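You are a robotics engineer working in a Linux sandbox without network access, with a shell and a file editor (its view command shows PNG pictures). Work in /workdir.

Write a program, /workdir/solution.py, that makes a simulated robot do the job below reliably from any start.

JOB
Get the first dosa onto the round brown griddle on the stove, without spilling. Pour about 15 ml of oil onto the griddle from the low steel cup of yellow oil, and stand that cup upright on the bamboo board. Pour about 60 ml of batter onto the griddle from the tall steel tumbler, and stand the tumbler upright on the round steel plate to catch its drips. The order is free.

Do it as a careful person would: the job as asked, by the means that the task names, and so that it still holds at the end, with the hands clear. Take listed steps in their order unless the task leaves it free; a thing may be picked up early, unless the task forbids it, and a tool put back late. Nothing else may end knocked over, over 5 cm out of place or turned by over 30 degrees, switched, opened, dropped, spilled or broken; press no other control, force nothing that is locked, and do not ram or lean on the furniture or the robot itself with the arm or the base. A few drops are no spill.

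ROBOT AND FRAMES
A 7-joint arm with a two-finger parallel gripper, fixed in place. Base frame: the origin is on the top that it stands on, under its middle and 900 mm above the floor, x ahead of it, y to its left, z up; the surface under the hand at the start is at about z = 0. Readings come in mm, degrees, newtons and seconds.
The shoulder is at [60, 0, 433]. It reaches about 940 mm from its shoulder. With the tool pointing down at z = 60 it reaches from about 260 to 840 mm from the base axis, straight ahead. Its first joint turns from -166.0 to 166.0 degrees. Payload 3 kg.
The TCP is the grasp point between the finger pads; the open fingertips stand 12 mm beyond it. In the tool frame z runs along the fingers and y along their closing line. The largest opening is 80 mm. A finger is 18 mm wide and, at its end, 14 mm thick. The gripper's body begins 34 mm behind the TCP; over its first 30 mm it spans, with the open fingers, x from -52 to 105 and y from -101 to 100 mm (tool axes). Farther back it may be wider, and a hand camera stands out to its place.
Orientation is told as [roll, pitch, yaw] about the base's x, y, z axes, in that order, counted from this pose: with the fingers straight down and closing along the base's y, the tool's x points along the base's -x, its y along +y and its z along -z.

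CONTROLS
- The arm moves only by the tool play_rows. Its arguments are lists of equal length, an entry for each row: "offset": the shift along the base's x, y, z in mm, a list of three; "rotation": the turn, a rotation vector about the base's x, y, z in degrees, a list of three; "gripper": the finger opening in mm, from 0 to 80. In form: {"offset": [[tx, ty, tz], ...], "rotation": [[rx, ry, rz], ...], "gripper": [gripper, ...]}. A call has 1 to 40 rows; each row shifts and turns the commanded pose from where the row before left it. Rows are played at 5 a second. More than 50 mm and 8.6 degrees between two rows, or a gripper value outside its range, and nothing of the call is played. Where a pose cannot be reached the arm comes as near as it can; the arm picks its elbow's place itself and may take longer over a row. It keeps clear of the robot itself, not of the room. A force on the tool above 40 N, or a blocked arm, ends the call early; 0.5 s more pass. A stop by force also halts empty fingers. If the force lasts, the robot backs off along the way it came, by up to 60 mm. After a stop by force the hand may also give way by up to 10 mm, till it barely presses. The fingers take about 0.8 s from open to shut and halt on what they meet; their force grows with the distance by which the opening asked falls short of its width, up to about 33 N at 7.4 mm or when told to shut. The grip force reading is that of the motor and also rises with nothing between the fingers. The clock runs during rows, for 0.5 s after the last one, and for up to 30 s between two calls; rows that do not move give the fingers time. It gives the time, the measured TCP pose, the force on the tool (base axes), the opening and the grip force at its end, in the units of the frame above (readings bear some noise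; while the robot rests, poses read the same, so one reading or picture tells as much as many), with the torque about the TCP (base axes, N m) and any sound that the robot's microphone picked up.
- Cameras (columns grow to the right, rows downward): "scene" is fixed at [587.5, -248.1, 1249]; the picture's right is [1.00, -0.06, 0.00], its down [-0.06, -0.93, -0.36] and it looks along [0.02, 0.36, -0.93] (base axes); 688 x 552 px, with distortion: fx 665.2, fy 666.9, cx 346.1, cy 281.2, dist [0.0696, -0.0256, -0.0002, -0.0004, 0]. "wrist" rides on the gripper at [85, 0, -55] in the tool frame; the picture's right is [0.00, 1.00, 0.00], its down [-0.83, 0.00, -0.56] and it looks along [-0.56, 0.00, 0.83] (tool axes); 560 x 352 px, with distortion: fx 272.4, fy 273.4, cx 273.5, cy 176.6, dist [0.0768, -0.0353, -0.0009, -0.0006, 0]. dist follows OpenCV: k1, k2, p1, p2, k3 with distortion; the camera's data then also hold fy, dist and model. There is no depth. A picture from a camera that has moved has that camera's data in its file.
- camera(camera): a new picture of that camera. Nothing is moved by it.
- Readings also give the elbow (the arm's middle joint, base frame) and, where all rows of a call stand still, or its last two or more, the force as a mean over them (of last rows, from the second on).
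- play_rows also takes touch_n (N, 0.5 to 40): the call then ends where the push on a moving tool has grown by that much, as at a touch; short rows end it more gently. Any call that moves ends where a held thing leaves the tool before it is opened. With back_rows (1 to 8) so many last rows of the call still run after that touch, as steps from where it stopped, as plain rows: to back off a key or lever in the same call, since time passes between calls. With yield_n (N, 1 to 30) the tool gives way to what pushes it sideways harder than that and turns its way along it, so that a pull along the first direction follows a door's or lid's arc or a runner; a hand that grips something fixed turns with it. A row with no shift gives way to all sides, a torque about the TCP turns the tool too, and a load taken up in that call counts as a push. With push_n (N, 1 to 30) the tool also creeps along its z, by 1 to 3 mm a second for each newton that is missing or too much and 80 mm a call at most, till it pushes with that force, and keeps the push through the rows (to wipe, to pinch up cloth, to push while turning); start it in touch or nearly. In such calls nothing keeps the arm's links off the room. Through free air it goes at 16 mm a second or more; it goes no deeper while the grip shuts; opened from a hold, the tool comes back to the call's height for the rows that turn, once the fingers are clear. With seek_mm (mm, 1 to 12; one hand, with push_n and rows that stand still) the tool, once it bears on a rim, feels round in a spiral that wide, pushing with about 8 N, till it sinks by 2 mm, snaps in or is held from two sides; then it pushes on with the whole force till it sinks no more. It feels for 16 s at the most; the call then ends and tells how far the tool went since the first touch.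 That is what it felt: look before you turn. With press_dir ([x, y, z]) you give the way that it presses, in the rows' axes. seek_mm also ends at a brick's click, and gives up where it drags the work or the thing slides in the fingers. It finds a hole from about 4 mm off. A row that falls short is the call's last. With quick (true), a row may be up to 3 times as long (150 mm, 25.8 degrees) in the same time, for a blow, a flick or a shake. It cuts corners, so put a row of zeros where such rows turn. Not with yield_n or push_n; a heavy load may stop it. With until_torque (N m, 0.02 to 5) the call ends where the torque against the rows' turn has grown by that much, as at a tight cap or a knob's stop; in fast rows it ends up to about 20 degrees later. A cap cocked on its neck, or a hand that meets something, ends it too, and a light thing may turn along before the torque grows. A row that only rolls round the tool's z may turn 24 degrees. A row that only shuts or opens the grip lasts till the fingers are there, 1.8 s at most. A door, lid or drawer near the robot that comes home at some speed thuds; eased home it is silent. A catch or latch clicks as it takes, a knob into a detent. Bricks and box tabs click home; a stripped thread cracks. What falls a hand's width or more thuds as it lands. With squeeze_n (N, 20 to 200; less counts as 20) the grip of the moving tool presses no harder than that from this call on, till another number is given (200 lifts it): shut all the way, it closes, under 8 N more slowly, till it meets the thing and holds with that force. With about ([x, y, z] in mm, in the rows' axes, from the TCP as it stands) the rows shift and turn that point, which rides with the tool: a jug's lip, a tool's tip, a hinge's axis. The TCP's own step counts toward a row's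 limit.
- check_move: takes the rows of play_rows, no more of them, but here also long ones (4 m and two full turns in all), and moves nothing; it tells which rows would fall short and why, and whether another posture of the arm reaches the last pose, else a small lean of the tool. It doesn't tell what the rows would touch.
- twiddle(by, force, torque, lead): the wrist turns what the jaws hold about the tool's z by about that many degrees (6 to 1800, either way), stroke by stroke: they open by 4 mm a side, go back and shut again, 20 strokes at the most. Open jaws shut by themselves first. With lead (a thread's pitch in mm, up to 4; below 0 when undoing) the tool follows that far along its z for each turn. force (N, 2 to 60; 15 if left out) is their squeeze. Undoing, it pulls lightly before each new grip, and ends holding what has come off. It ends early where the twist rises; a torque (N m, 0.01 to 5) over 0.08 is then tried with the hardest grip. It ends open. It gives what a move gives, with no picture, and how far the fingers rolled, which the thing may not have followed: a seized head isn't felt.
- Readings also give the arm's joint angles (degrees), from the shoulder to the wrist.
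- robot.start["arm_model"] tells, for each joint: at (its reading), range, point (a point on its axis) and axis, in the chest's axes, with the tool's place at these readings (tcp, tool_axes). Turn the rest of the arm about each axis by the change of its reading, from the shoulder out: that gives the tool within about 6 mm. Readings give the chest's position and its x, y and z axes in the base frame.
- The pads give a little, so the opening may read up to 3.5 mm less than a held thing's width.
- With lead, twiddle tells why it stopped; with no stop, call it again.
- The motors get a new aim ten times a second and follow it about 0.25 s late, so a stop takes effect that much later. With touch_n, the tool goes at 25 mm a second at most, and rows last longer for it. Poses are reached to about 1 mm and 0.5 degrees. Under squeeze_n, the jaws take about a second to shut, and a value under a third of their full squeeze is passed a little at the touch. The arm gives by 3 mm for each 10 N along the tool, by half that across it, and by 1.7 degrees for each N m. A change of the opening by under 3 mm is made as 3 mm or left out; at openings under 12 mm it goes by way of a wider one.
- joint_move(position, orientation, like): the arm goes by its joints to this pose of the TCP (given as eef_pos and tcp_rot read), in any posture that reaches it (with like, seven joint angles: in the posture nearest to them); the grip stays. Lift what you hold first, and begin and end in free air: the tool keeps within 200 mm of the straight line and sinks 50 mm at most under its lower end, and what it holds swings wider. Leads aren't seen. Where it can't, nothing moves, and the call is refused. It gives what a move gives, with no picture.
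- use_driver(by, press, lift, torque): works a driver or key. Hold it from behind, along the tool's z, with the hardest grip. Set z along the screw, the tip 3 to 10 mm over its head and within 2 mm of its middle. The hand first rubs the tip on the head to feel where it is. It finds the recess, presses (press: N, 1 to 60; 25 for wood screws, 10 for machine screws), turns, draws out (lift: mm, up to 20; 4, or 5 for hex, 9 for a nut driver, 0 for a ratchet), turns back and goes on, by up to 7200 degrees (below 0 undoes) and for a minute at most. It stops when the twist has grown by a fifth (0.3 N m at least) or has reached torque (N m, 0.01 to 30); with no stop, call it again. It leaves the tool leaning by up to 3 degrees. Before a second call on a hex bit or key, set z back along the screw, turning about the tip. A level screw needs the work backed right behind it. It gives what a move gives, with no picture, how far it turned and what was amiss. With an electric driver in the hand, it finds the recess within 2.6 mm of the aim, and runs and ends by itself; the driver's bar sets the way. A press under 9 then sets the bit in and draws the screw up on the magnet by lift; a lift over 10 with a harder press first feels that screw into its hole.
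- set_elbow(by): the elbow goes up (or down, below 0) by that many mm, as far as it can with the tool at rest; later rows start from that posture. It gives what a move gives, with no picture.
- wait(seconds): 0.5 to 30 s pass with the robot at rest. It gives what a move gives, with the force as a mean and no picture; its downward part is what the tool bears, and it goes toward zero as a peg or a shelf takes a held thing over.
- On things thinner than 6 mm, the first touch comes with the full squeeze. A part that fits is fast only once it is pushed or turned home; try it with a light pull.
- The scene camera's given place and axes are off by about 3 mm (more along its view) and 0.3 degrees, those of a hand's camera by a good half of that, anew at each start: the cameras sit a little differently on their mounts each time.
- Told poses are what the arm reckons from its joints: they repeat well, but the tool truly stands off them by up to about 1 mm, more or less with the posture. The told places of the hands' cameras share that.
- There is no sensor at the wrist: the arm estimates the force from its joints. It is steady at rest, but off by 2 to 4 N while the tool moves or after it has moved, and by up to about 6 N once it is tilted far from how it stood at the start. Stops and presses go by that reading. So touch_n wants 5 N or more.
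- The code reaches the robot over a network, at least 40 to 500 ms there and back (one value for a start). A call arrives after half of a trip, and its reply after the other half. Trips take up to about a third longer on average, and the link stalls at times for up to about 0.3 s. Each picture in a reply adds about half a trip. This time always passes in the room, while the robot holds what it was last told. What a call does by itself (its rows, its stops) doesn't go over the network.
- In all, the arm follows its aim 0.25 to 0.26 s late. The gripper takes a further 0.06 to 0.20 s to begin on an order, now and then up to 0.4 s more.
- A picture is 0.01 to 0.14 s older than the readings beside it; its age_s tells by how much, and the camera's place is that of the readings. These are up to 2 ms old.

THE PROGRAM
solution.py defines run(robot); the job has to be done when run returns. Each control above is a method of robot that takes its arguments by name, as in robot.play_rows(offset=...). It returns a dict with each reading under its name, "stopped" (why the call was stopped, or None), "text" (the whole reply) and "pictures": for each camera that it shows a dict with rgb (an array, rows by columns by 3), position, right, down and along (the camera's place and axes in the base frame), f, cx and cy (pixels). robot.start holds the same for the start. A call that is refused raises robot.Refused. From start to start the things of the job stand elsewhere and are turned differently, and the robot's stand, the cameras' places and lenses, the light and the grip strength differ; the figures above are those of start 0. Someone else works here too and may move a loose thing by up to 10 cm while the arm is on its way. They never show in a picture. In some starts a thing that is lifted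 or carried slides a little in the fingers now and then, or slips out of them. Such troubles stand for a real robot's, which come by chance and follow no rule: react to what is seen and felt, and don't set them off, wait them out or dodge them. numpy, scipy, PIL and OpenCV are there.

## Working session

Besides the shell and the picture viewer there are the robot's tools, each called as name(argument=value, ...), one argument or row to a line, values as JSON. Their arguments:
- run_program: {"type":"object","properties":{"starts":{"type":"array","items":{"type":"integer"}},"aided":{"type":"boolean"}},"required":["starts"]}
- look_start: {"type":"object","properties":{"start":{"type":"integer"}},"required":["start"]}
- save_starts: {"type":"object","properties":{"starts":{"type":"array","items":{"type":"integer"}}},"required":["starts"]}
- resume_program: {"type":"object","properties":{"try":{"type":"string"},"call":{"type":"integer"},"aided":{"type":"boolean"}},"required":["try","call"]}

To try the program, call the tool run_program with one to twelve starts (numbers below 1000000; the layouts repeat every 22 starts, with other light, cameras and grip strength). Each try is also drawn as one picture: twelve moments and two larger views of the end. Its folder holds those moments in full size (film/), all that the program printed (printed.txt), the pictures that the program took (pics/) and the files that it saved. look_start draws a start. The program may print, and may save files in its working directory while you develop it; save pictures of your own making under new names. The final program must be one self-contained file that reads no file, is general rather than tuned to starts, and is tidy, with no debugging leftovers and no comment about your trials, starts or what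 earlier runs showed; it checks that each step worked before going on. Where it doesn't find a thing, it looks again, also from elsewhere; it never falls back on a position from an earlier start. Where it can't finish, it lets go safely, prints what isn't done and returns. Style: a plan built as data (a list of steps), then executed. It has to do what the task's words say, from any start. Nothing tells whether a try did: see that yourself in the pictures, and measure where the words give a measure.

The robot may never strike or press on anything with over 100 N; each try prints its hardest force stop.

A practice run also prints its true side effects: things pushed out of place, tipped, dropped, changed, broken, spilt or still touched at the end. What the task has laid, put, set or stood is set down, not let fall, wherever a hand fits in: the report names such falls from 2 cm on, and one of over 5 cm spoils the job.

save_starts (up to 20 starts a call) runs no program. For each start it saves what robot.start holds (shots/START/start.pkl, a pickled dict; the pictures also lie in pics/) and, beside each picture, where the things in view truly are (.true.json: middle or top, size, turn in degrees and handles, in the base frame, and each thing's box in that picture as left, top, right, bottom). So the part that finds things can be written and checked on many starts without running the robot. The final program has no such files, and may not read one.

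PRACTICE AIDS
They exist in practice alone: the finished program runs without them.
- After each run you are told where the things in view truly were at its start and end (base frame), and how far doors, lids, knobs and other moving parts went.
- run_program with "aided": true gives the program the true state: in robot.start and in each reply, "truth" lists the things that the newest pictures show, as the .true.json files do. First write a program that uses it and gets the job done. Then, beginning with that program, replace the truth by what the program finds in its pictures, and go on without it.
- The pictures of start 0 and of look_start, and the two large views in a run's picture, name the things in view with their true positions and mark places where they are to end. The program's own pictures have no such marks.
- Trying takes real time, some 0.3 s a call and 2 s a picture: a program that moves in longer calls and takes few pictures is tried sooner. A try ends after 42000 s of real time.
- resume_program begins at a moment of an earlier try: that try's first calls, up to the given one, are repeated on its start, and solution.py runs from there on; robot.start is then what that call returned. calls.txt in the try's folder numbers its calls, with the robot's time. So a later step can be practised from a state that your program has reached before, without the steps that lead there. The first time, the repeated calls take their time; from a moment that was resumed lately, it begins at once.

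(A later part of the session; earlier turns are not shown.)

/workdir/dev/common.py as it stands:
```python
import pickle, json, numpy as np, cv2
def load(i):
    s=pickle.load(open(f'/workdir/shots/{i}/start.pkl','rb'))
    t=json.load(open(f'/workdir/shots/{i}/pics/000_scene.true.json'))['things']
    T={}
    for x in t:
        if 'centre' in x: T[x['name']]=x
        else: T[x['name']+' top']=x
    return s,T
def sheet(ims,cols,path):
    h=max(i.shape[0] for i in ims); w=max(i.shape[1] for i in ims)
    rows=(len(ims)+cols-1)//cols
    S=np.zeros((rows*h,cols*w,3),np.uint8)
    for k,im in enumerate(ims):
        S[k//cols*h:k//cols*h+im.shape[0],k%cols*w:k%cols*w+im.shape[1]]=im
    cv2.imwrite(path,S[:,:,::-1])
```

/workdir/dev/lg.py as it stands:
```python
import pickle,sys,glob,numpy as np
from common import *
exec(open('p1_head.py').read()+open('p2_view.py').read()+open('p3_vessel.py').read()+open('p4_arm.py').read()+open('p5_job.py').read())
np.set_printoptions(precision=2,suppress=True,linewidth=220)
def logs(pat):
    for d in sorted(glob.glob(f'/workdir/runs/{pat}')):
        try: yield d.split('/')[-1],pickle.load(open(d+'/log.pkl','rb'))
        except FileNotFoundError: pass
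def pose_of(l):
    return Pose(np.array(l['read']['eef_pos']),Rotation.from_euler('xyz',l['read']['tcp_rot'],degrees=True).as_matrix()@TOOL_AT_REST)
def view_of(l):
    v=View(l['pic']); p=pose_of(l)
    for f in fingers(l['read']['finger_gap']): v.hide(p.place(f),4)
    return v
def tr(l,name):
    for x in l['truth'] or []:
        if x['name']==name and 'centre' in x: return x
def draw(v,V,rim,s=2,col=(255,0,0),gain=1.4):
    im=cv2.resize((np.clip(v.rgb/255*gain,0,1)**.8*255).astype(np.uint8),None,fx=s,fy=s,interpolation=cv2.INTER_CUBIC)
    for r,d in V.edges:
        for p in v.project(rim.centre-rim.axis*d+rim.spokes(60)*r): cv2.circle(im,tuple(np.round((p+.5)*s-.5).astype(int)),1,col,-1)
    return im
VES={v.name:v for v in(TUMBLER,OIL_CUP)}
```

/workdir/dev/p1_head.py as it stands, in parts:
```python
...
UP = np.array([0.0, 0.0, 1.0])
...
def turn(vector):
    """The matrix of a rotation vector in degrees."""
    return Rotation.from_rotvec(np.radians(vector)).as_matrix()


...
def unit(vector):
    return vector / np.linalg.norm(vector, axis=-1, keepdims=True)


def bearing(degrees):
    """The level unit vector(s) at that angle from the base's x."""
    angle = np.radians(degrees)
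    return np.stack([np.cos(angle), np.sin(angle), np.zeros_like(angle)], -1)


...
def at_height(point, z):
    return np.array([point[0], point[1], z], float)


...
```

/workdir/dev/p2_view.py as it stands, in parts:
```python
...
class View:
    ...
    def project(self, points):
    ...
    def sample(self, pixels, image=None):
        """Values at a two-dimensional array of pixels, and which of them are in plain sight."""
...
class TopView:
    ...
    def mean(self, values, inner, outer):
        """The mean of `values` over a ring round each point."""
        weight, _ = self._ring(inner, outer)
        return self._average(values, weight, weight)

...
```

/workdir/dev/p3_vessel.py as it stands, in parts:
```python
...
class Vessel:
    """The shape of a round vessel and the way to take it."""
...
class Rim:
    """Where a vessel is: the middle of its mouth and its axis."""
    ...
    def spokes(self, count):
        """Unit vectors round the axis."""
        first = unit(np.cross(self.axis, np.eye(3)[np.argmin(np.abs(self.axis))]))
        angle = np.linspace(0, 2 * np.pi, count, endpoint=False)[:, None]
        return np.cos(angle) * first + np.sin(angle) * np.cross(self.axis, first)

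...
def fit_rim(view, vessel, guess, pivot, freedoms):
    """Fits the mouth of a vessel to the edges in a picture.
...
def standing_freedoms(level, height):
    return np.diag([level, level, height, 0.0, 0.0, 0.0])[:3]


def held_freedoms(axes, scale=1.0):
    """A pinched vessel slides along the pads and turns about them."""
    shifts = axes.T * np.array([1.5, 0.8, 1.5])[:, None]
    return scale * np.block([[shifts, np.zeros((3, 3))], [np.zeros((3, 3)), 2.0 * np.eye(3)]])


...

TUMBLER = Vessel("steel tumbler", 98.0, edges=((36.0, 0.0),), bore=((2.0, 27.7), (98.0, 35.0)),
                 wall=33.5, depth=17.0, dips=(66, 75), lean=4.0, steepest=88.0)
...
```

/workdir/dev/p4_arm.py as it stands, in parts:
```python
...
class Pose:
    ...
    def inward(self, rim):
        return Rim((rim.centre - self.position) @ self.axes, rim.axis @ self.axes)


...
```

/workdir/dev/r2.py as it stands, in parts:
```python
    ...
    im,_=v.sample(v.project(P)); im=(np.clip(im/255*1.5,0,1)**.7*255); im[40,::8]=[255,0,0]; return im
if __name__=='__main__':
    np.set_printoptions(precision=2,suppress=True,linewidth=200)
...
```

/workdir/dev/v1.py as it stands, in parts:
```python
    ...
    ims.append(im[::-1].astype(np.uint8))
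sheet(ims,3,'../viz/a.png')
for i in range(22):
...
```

View /workdir/viz/a.png

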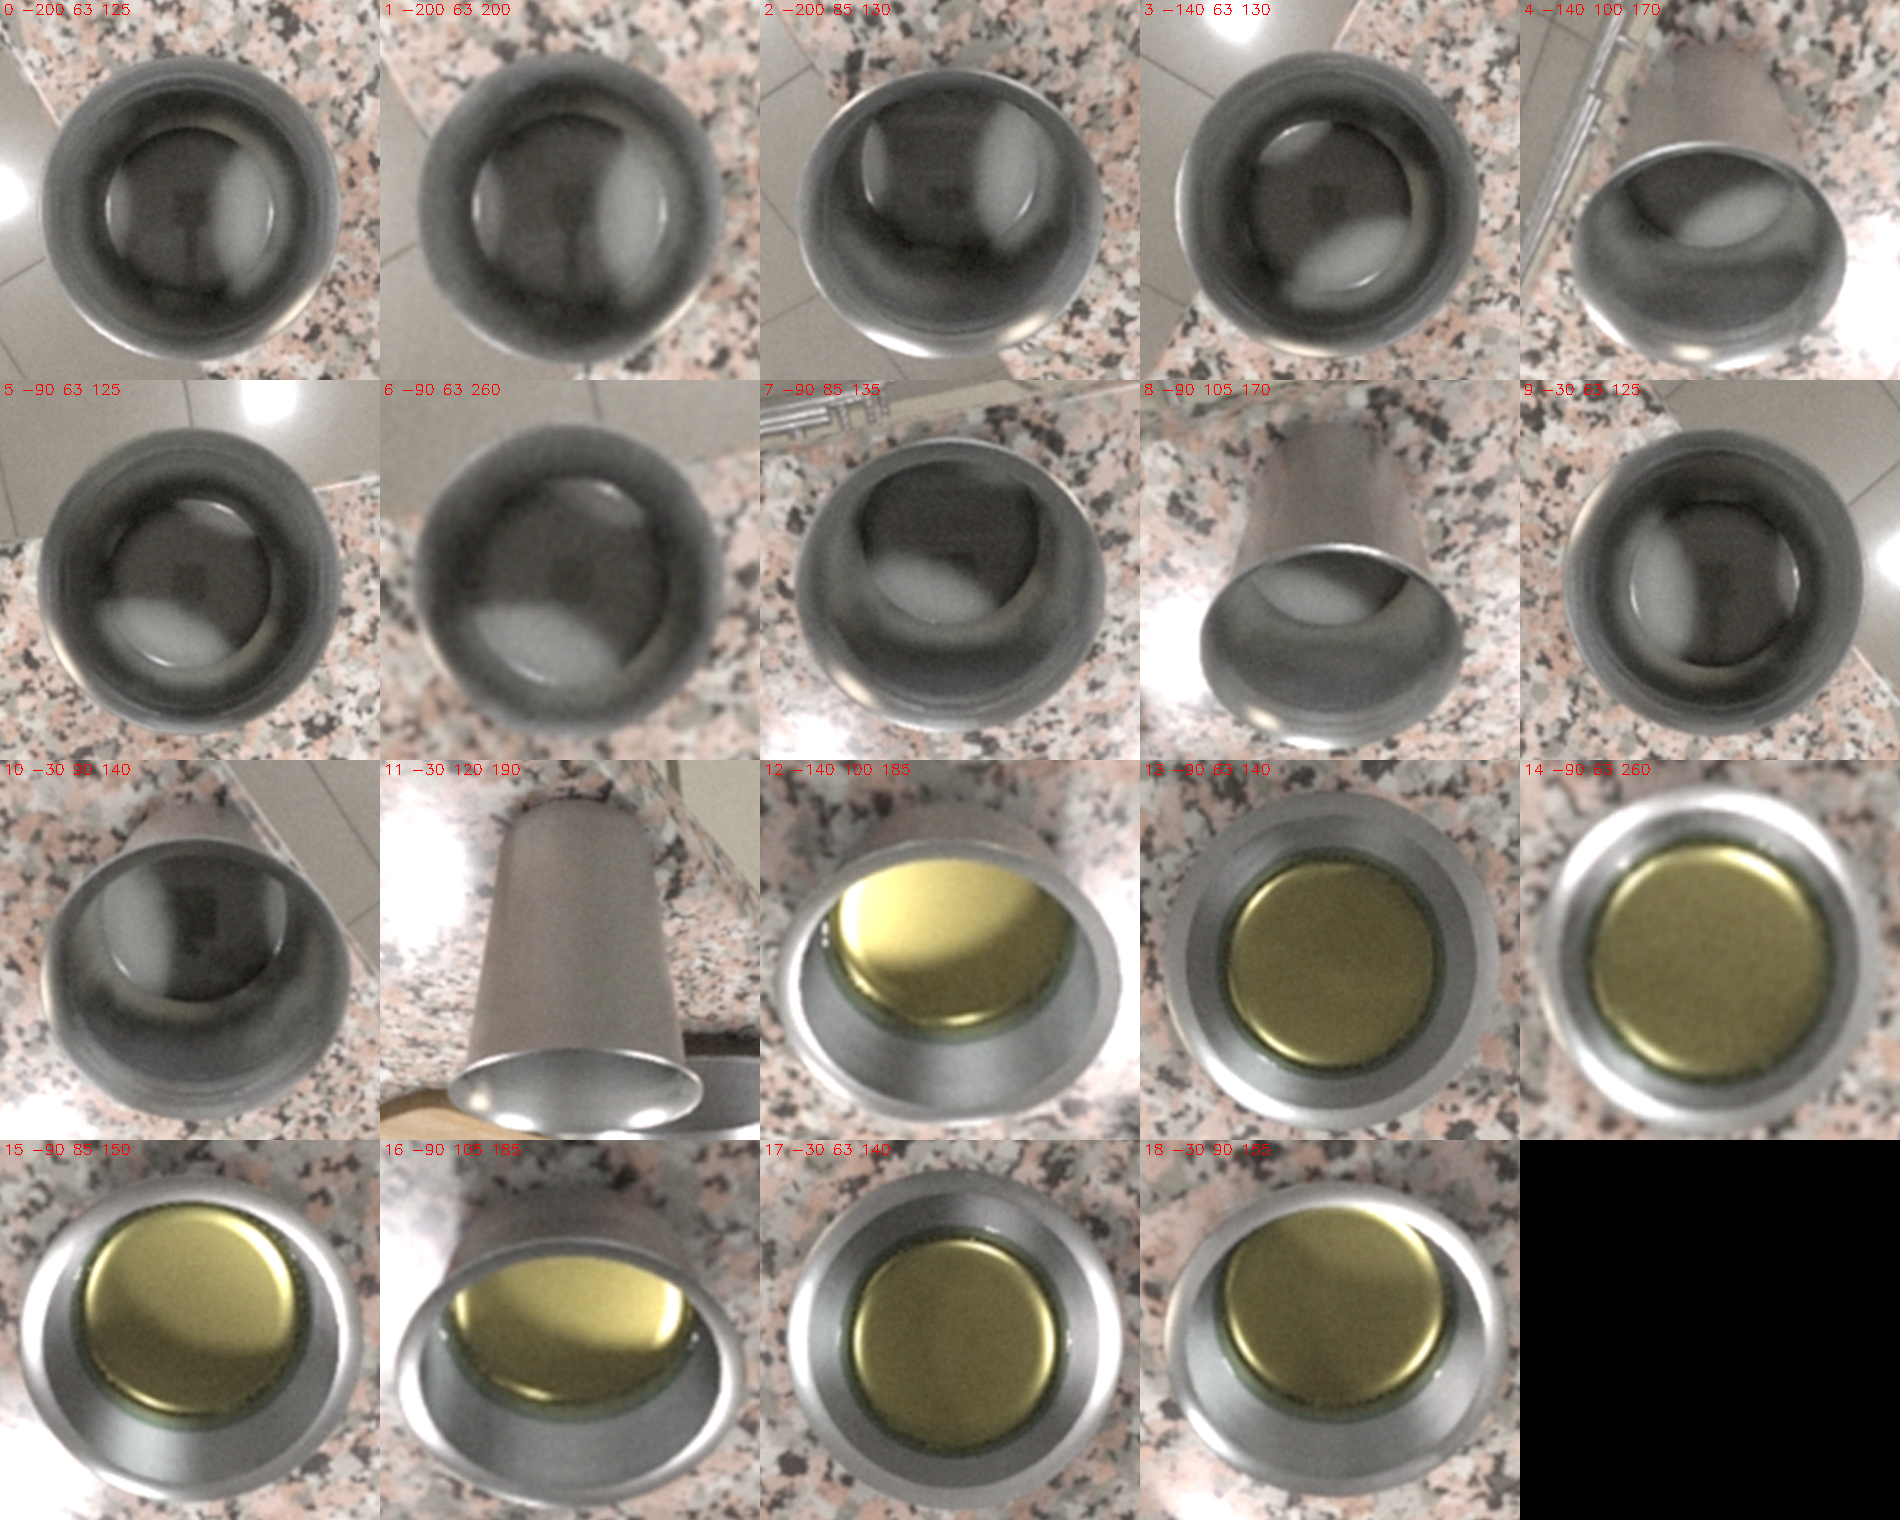

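```bash
cd /workdir/dev; cat > b1.py <<'E'
from lg import *
(_,L),=logs('012*')
rows=[]
for i,l in enumerate(L):
    n=l['tag'].split('|')[0]; V=VES[n]; t=tr(l,n); v=view_of(l); c=at_height(t['centre'],V.height)
    V1=replace(V,edges=((36.5 if V is TUMBLER else 40,0),))
    r,q=fit_rim(v,V1 if V is TUMBLER else replace(V,edges=((40,0),(35,2))),Rim(c),c,standing_freedoms(3,3))
    r,q=fit_rim(v,V1,r,c,standing_freedoms(.7,1))
    print(i,l['tag'],r.centre-c,round(q,2)); rows.append((V1,v,pose_of(l),r,c,q))
def res(x):
    out=[]
    for V,v,p,r,c,q in rows:
        k=V.name!='steel tumbler'; ray=turn(p.axes@x[3:6])@(r.centre-v.eye)*(1+x[6+k]/V.radius)
        e=v.eye+p.axes@x[:3]+ray-c-x[8+3*k:11+3*k]; u=unit(ray); out.append(e-.7*u*(u@e))
    return np.r_[np.concatenate(out),x[:3]*.05,x[3:6]*.5,x[[10,13]]*.5]
s=optimize.least_squares(res,np.zeros(14),loss='soft_l1',f_scale=.3); print(s.x); print(res(s.x)[:-8].reshape(-1,3).std(0))
pickle.dump(s.x,open('/tmp/ba.pkl','wb'))
E
python3 b1.py
```

```text
0 steel tumbler|-200 63 125 [ 2.15 -1.81 -6.15] 0.87
1 steel tumbler|-200 63 200 [ 2.22 -2.24 -7.75] 0.87
2 steel tumbler|-200 85 130 [ 3.87 -2.22 -5.01] 0.82
3 steel tumbler|-140 63 130 [ 1.79  0.65 -5.38] 0.87
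4 steel tumbler|-140 100 170 [ 4.32  2.9  -5.6 ] 0.85
5 steel tumbler|-90 63 125 [ 0.12  1.26 -4.77] 0.89
6 steel tumbler|-90 63 260 [ 0.12  1.48 -9.8 ] 0.95
7 steel tumbler|-90 85 135 [ 0.49  2.45 -2.77] 0.82
8 steel tumbler|-90 105 170 [ 0.44  2.12 -0.68] 0.81
9 steel tumbler|-30 63 125 [-2.21  0.3  -4.95] 0.82
10 steel tumbler|-30 90 140 [-2.78  0.93 -3.06] 0.8
11 steel tumbler|-30 120 190 [-0.46 -2.27  0.01] 0.74
12 oil cup|-140 100 185 [-0.29 -0.67  1.1 ] 0.69
13 oil cup|-90 63 140 [-0.32  1.79 -1.42] 0.51
14 oil cup|-90 63 260 [0.43 2.05 1.76] 0.68
15 oil cup|-90 85 150 [ 0.65  3.04 -2.96] 0.84
16 oil cup|-90 105 185 [ 0.47 -0.82  0.4 ] 0.71
17 oil cup|-30 63 140 [-1.72  0.1  -1.48] 0.69
18 oil cup|-30 90 155 [-1.19 -0.55  0.16] 0.73
[ 2.35 -0.81  0.18 -0.21  0.06  0.06 -0.75  0.81  0.03 -0.92 -1.65  0.42 -0.59 -3.09]
[0.34 0.59 0.39]
```

```bash
cd /workdir/dev; cat > b2.py <<'E'
from lg import *
def rays(v,px):
    K=np.array([[v.focal[0],0,v.middle[0]],[0,v.focal[1],v.middle[1]],[0,0,1]])
    n=cv2.undistortPointsIter(px.reshape(-1,1,2).astype(np.float64),K,v.dist,None,None,(3,40,1e-9)).reshape(-1,2)
    return np.c_[n,np.ones(len(n))]@v.axes
def mount(L):
    L=[l for l in L if l['cam']=='wrist']
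    sift=cv2.SIFT_create(1500); F=[]
    for l in L:
        v=view_of(l); k,d=sift.detectAndCompute(v.rgb.mean(2).astype(np.uint8),(1-v.hidden)*255)
        px=np.array([p.pt for p in k])-.25; r=rays(v,px); F.append((v,pose_of(l),r,d,v.eye-r*(v.eye[2]/r[:,2:])))
    M=[]; bf=cv2.BFMatcher()
    for i in range(len(F)):
        for j in range(i):
            for a,b in bf.knnMatch(F[i][3],F[j][3],k=2):
                if a.distance<.7*b.distance and np.linalg.norm(F[i][4][a.queryIdx]-F[j][4][a.trainIdx])<9: M.append((i,a.queryIdx,j,a.trainIdx))
    M=np.array(M)
    def ground(x,I,K):
        out=np.zeros((len(I),2))
        for i,(v,p,r,_,_) in enumerate(F):
            m=I==i; d=r[K[m]]@turn(p.axes@x[3:6]).T; e=v.eye+p.axes@x[:3]; out[m]=(e-d*((e[2]-x[6])/d[:,2:]))[:,:2]
        return out
    f=lambda x:np.r_[(ground(x,M[:,0],M[:,1])-ground(x,M[:,2],M[:,3])).ravel(),x[:3]*.3,x[6]*30]
    s=optimize.least_squares(f,np.zeros(7),loss='cauchy',f_scale=.5); print(len(M),s.x,np.median(np.abs(f(s.x))))
    return s.x
def fixed(l,x):
    v=view_of(l); p=pose_of(l); v.eye=v.eye+p.axes@x[:3]; v.axes=v.axes@turn(p.axes@x[3:6]).T; return v
if __name__=='__main__':
    (_,L),=logs('012*'); x=mount(L); pickle.dump(x,open('/tmp/m12.pkl','wb'))
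    ims=[]
    for l in L:
        n=l['tag'].split('|')[0]; V=VES[n]; t=tr(l,n); v=fixed(l,x); c=at_height(t['centre'],V.height)
        V1=replace(V,edges=((35.5 if V is TUMBLER else 40,0),))
        r,q=fit_rim(v,V1 if V is TUMBLER else replace(V,edges=((40,0),(35,2))),Rim(c),c,standing_freedoms(3,3))
        r,q=fit_rim(v,V1,r,c,standing_freedoms(.7,1)); print(l['tag'],r.centre-c,round(q,2))
E
python3 b2.py
```

```text
23896 [ 4.26 -0.58 -3.03  0.    0.12 -0.05  0.06] 0.21054128597410227
steel tumbler|-200 63 125 [-0.48 -0.87  2.  ] 0.88
steel tumbler|-200 63 200 [ 0.2  -2.58 -2.19] 0.93
steel tumbler|-200 85 130 [-1.3   0.14  1.53] 0.82
steel tumbler|-140 63 130 [-0.33 -1.18  2.92] 0.88
steel tumbler|-140 100 170 [-1.91 -1.34 -0.44] 0.86
steel tumbler|-90 63 125 [ 0.18 -1.59  3.32] 0.89
steel tumbler|-90 63 260 [ 0.19 -1.8  -0.01] 0.96
steel tumbler|-90 85 135 [-0.02 -3.24  3.87] 0.82
steel tumbler|-90 105 170 [-0.49 -5.87  4.07] 0.81
steel tumbler|-30 63 125 [ 0.25 -1.1   3.12] 0.85
steel tumbler|-30 90 140 [ 2.37 -2.73  3.28] 0.8
steel tumbler|-30 120 190 [ 4.68 -5.85  0.75] 0.78
oil cup|-140 100 185 [-3.7  -4.04  2.71] 0.7
oil cup|-90 63 140 [ 0.2  -0.98  3.15] 0.51
oil cup|-90 63 260 [ 3.92 -2.01 -7.33] 0.78
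oil cup|-90 85 150 [ 1.44 -0.97 -0.28] 0.84
oil cup|-90 105 185 [ 1.11 -5.81  1.63] 0.73
oil cup|-30 63 140 [ 0.9  -0.81  3.13] 0.69
oil cup|-30 90 155 [ 3.   -2.32  2.92] 0.73
```

```bash
cd /workdir/dev; cat > b3.py <<'E'
from b2 import *
(_,L),=logs('012*'); x=pickle.load(open('/tmp/m12.pkl','rb'))
def edge_pts(v,c,r,z,w=2.5,n=180):
    """sub-pixel edge pixels near a circle"""
    sp=Rim(c).spokes(n); px=v.project(at_height(c,z)+sp*r); t=unit(np.roll(px,-1,0)-np.roll(px,1,0)); nr=t[:,::-1]*[1,-1]
    s=np.arange(-w,w+.01,.25); log=cv2.GaussianBlur((v.rgb/255)**1.0,(0,0),.6)
    val,seen=v.sample(px[:,None]+s[None,:,None]*nr[:,None],log); g=np.linalg.norm(np.gradient(val,axis=1),axis=2)
    k=np.argmax(g,1); ok=seen.all(1)&(k>0)&(k<len(s)-1)&(g.max(1)>.008)
    wgt=np.maximum(g-.7*g.max(1,keepdims=True),0); off=wgt@s/wgt.sum(1)
    return (px+off[:,None]*nr)[ok],np.nonzero(ok)[0]
def torus_dist(v,px,c,R,z):
    d=unit(rays(v,px)); t=(z-v.eye[2])/d[:,2]; ts=t[:,None]+np.linspace(-6,6,121)
    P=v.eye+ts[...,None]*d[:,None]; rho=np.hypot(P[...,0]-c[0],P[...,1]-c[1]); D=np.hypot(rho-R,P[...,2]-z); 
    k=D.argmin(1); i=np.arange(len(k)); P0=v.eye+t[:,None]*d
    return D[i,k]*np.sign(np.hypot(P0[:,0]-c[0],P0[:,1]-c[1])-R)
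if __name__=='__main__':
  for name,R,z,a in(('steel tumbler',35.5,97.3,.7),('oil cup',39.5,44,.7)):
    S=[l for l in L if l['tag'].startswith(name)]; c=np.array(tr(S[0],name)['centre'])+[.3,-1,0]; p=np.array([c[0],c[1],R,z,a])
    for it,w in enumerate((4,3,2,2,1.5)):
        E=[(v,edge_pts(v,at_height(p,p[3]),p[2]+p[4],p[3]+p[4]*.5,w)[0]) for v in (fixed(l,x) for l in S)]
        f=lambda p:np.concatenate([torus_dist(v,e,p,p[2],p[3])-p[4] for v,e in E])
        s=optimize.least_squares(f,p,loss='cauchy',f_scale=.2,diff_step=1e-4); p=s.x; print(name,p,np.median(np.abs(f(p))))
    print([round(float(np.median(torus_dist(v,e,p,p[2],p[3])-p[4])),2) for v,e in E])
    pickle.dump(p,open(f'/tmp/{name}.pkl','wb'))
E
python3 b3.py
```

```text
steel tumbler [ 642.38 -117.85   37.1    96.6     0.11] 0.3521982871391308
steel tumbler [ 642.38 -117.8    37.03   96.4     0.25] 0.32381329610494697
steel tumbler [ 642.43 -117.77   37.12   96.5     0.16] 0.2635337342637275
steel tumbler [ 642.44 -117.76   37.12   96.51    0.15] 0.26043993652777153
steel tumbler [ 642.45 -117.72   37.16   96.47    0.11] 0.23761033710969284
[-0.05, -0.06, -0.06, 0.07, 0.22, 0.16, -0.33, 0.14, 0.02, 0.03, 0.02, -0.07]
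oil cup [820.25   4.21  48.51  45.93  -7.76] 0.5796801735798822
oil cup [820.15   4.25  42.16  42.46  -0.69] 0.42558220120590856
oil cup [820.18   4.2   42.19  42.36  -0.6 ] 0.31737574026742066
oil cup [820.23   4.17  41.99  42.11  -0.29] 0.3307254943413127
oil cup [820.22   4.14  40.77  41.79   0.94] 0.25646329435135995
[0.0, 0.1, -0.12, -0.02, 0.02, -0.17, -0.01]
```

```bash
cd /workdir/dev; cat > b4.py <<'E'
from b3 import *
import matplotlib; matplotlib.use('Agg'); import matplotlib.pyplot as plt
fig,ax=plt.subplots(2,2,figsize=(16,14))
for k,(name,rr,zz) in enumerate((('steel tumbler',(22,40),(0,102)),('oil cup',(26,44),(0,46)))):
    S=[l for l in L if l['tag'].startswith(name)]; p=pickle.load(open(f'/tmp/{name}.pkl','rb')); c=at_height(p,0)
    rs=np.arange(*rr,.2); zs=np.arange(*zz,.4); n=180; sp=Rim(c).spokes(n); tot=0; out=0
    for l in S:
        v=fixed(l,x); log=cv2.GaussianBlur(np.log(v.rgb+25),(0,0),.6); gx,gy=(cv2.Sobel(log,cv2.CV_32F,d,1-d)/8 for d in(1,0))
        P=c+zs[:,None,None,None]*UP+rs[None,:,None,None]*sp[None,None]; px=v.project(P); t=unit(np.roll(px,-1,2)-np.roll(px,1,2)); nr=t[...,::-1]*[1,-1]
        f=px.reshape(-1,n,2); a,seen=v.sample(f,gx); b,_=v.sample(f,gy); nr=nr.reshape(-1,n,2); t=t.reshape(-1,n,2)
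        on=((a*nr[...,:1]+b*nr[...,1:])**2).sum(2); off=((a*t[...,:1]+b*t[...,1:])**2).sum(2)
        e=np.sqrt(on)*np.maximum((on-off)/(on+off+.02**2),0)*seen; e=np.minimum(e,.15).reshape(len(zs),len(rs),n)
        d=v.eye-P; X=P+d*((p[3]-P[...,2])/d[...,2])[...,None]; vis=np.hypot(X[...,0]-c[0],X[...,1]-c[1])<p[2]-(2 if k==0 else 5)
        vis|=P[...,2]>p[3]-4
        tot=tot+np.stack([(e*vis).sum(2),vis.sum(2)])
        # silhouette of the outer wall
        el=v.eye-c; D=np.hypot(*el[:2])
        if D>100:
            es=0
            for sg in(-1,1):
                ang=np.degrees(np.arctan2(el[1],el[0]))+sg*np.degrees(np.arccos(np.clip((rs[None]+.06*(el[2]-zs[:,None]))/D,-1,1)))
                Q=c+zs[:,None,None]*UP+rs[None,:,None]*bearing(ang); q=v.project(Q); rough=v.sample(q,np.sqrt((gx**2+gy**2).sum(2)))[0]; es=es+np.minimum(rough,.08)
            out=out+es
    ax[k,0].imshow(tot[0]/(tot[1]+100),origin='lower',extent=(rr[0]-.1,rr[1]-.1,zz[0]-.2,zz[1]-.2),aspect='auto'); ax[k,1].imshow(out,origin='lower',extent=(rr[0]-.1,rr[1]-.1,zz[0]-.2,zz[1]-.2),aspect='auto')
    for a in ax[k]: a.set_xticks(range(rr[0],rr[1])); a.grid(alpha=.2)
plt.tight_layout(); plt.savefig('../viz/a.png',dpi=90)
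E
python3 b4.py
```

```text
Traceback (most recent call last):
  File "/workdir/dev/b4.py", line 2, in <module>
    import matplotlib; matplotlib.use('Agg'); import matplotlib.pyplot as plt
    ^^^^^^^^^^^^^^^^^
ModuleNotFoundError: No module named 'matplotlib'
```

View /workdir/viz/a.png

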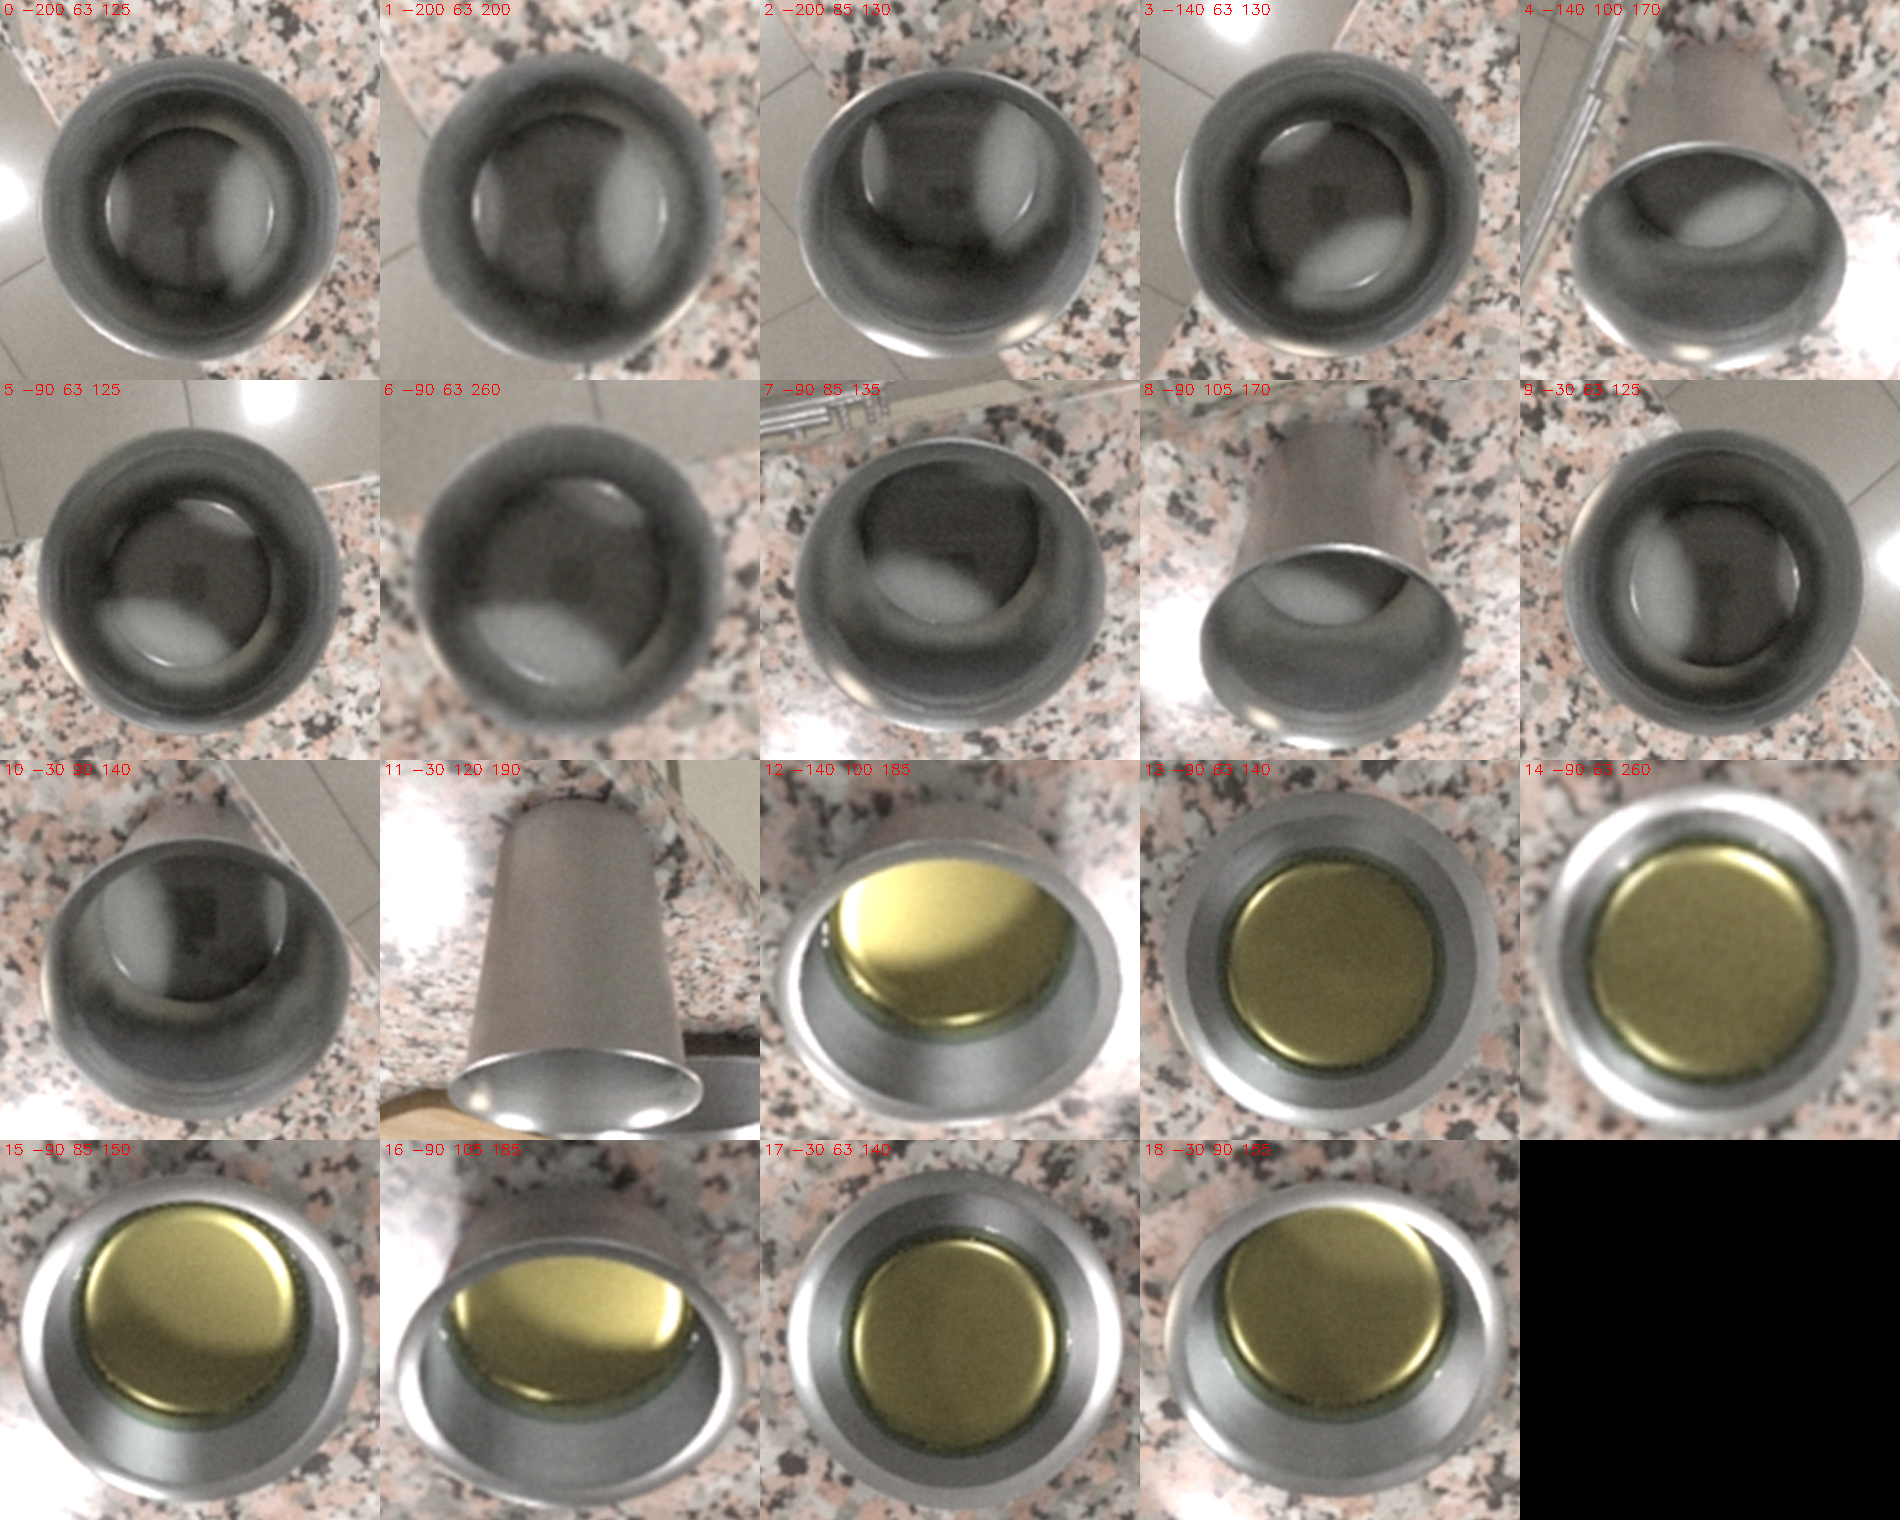

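```bash
cd /workdir/dev; python3 - <<'E'
s=open('b4.py').read()
s=s.replace("import matplotlib; matplotlib.use('Agg'); import matplotlib.pyplot as plt\nfig,ax=plt.subplots(2,2,figsize=(16,14))","""ims=[]
def show(M,rr,zz):
    im=cv2.applyColorMap((M/M.max()*255).astype(np.uint8),cv2.COLORMAP_VIRIDIS)[::-1,:,::-1]; im=cv2.resize(im,(720,720),interpolation=cv2.INTER_LINEAR)
    for r in range(rr[0],rr[1]):
        u=int((r-rr[0]+.1)/(rr[1]-rr[0])*720); im[::6,u]=255; cv2.putText(im,str(r),(u,715),0,.4,(255,255,255))
    for z in range(zz[0],zz[1],10 if zz[1]>50 else 5):
        u=719-int((z-zz[0]+.2)/(zz[1]-zz[0])*720); im[u,::6]=255; cv2.putText(im,str(z),(0,u),0,.4,(255,255,255))
    ims.append(im)""")
s=s[:s.index("    ax[k,0]")]+"    show(tot[0]/(tot[1]+100),rr,zz); show(out,rr,zz)\nsheet(ims,2,'../viz/a.png')\n"
open('b4.py','w').write(s)
E
python3 b4.py
```

```text
(no output)
```

View /workdir/viz/a.png

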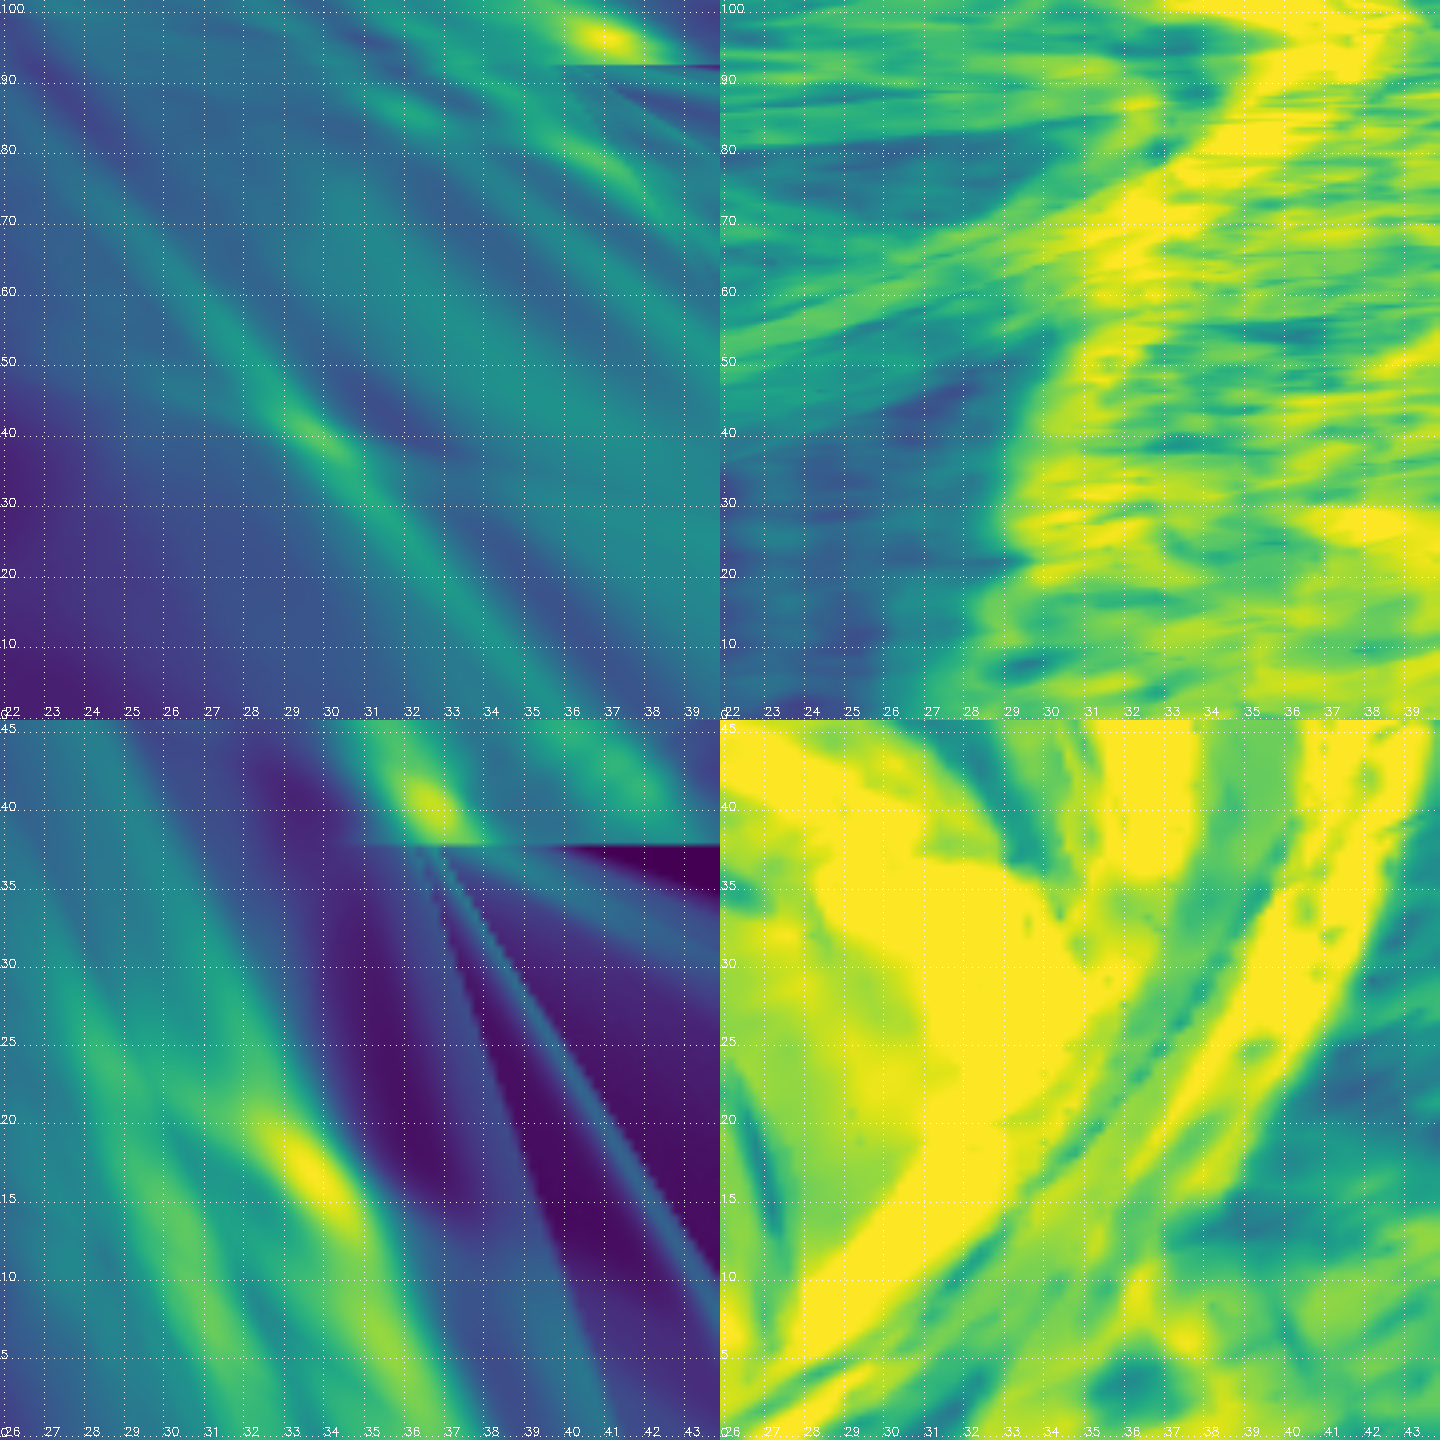

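```bash
cd /workdir/dev; python3 - <<'E'
s=open('p3_vessel.py').read()
s=s[:s.index('TUMBLER = Vessel')]+'''TUMBLER = Vessel("steel tumbler", 96.5, edges=((37.2, 0.0),), bore=((1.5, 27.7), (88.0, 32.5), (96.5, 36.5)),
                 wall=33.0, depth=15.5, dips=(66, 75), lean=4.0, steepest=88.0)
OIL_CUP = Vessel("oil cup", 41.7, edges=((41.7, 0.0), (36.6, 1.5)), bore=((1.5, 32.2), (40.2, 36.3), (41.7, 41.0)),
                 wall=35.0, depth=8.7, dips=(75, 83), lean=6.0, steepest=70.0)
'''
open('p3_vessel.py','w').write(s)
E
cat > r3.py <<'E'
from lg import *
ims=[]
for run,idx,V in(('007_start0',[25,26,27,30,36,44,45],OIL_CUP),('008_start4',[5,6,7,8,9,10,25,31],TUMBLER),('011_start0',[2,3,4,6,7],TUMBLER)):
    (_,L),=logs(run)
    for i in idx:
        l=L[i]; t=tr(l,V.name); v=view_of(l); p=pose_of(l); held=l['read']['finger_gap']<12
        if t is None: continue
        tilt=t['tilt']; ax=UP if tilt<10 else turn(bearing(p.heading+90)*tilt)@UP
        c=np.array(t['centre'])+ax*(V.height-(49 if V is TUMBLER else 22.5))
        F=np.block([[np.eye(3)*4,np.zeros((3,3))],[np.zeros((2,3)),np.array([bearing(0.),bearing(90.)])*2]]) if tilt<10 else held_freedoms(p.axes,2)
        r,q=fit_rim(v,V,Rim(c+[1,-1,1],ax),c,F); r2,q2=fit_rim(v,V,r,c,F); a=p.inward(r2)
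        print(run,i,l['tag'],held,(r2.centre-c)@p.axes,round(q,2),round(q2,2),'step',np.round(np.linalg.norm(r2.centre-r.centre),2),'tilt',round(r2.tilt,1),tilt,a.centre,np.degrees([np.arctan2(a.axis[0],-a.axis[2]),a.axis[1]]))
        if i in(26,44,7,31,3,6): ims.append(draw(v,V,r2)[250:,100:800])
sheet(ims,3,'../viz/a.png')
E
python3 r3.py
```

```text
007_start0 25 at False [-1.9   1.32  3.55] 0.87 0.87 step 0.03 tilt 0.3 0 [ -1.11 -34.47  -0.27] [14.49 -6.7 ]
007_start0 26 up True [-1.56  0.85  4.3 ] 0.88 0.88 step 0.02 tilt 0.6 1 [ -0.67 -34.33   0.4 ] [14.7  -7.66]
007_start0 27 oil cup 0 True [-2.3   0.85  3.53] 0.8 0.8 step 0.01 tilt 1.4 1 [ -0.75 -34.14   0.17] [14.98 -8.22]
007_start0 30 oil cup 36 True [-2.28  0.64  4.34] 0.88 0.88 step 0.28 tilt 35.8 36 [ -1.21 -34.23   0.44] [14.76 -7.13]
007_start0 36 oil cup 46 late True [-1.89 -0.04  4.94] 0.87 0.87 step 0.59 tilt 45.5 46 [ -1.14 -34.15   0.63] [14.63 -7.05]
007_start0 44 oil cup back True [-2.02  1.33  3.5 ] 0.81 0.8 step 0.01 tilt 1.2 1 [ -0.84 -34.09   0.28] [14.79 -8.23]
007_start0 45 left False [-4.73 -0.34  4.08] 0.77 0.77 step 0.13 tilt 3.5 0 [-32.61 -20.59 116.08] [12.23 -9.29]
008_start4 5 left False [ 1.    0.58 -0.82] 0.78 0.79 step 0.03 tilt 1.1 0 [ -6.84 -27.48  39.76] [14.95 -6.32]
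008_start4 6 shut True [ 0.92  1.24 -0.86] 0.87 0.87 step 0.05 tilt 1.4 1 [  6.72 -31.53 -13.7 ] [16.12 -4.8 ]
008_start4 7 up True [ 0.93  1.85 -0.17] 0.91 0.91 step 0.03 tilt 0.2 1 [  6.9  -31.05 -13.55] [14.93 -4.81]
008_start4 8 tilt True [-0.44 -1.36  2.64] 0.87 0.87 step 0.32 tilt 44.4 45 [  5.5  -32.18 -11.57] [14.12 -2.64]
008_start4 9 tilt True [-0.41 -1.34  2.66] 0.86 0.85 step 0.35 tilt 44.2 45 [  5.48 -32.19 -11.49] [14.   -2.52]
008_start4 10 back True [ 0.53  2.31 -1.34] 0.91 0.91 step 0.03 tilt 0.2 1 [  7.08 -31.06 -13.65] [14.74 -4.8 ]
008_start4 25 up True [ 0.84  0.9  -0.11] 0.91 0.91 step 0.06 tilt 0.5 0 [  7.86 -31.14  -9.1 ] [27.8  -4.92]
008_start4 31 up True [ 0.84  4.34 -1.79] 0.74 0.75 step 0.09 tilt 3.0 4 [  7.82 -30.4  -12.66] [21.47 -5.02]
011_start0 2 steel tumbler False [-1.63  2.39  3.74] 0.85 0.86 step 0.1 tilt 0.2 0 [-20.34 -32.14  39.06] [24.05 -3.92]
011_start0 3 steel tumbler True [-1.15  3.34  2.91] 0.95 0.95 step 0.02 tilt 0.3 0 [  5.04 -29.6   -8.25] [23.81 -4.18]
011_start0 4 steel tumbler True [-1.08  2.9   2.73] 0.94 0.94 step 0.01 tilt 0.7 0 [  5.42 -29.84  -7.87] [23.63 -4.51]
011_start0 6 steel tumbler level 0 True [-4.41  5.36  1.97] 0.95 0.96 step 0.78 tilt 5.7 6 [  5.27 -30.63  -6.97] [23.93 -3.98]
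011_start0 7 steel tumbler tip 66 True [-1.35  0.59  4.08] 0.87 0.81 step 0.21 tilt 62.8 63 [  5.23 -30.75  -7.17] [23.91 -4.43]
```

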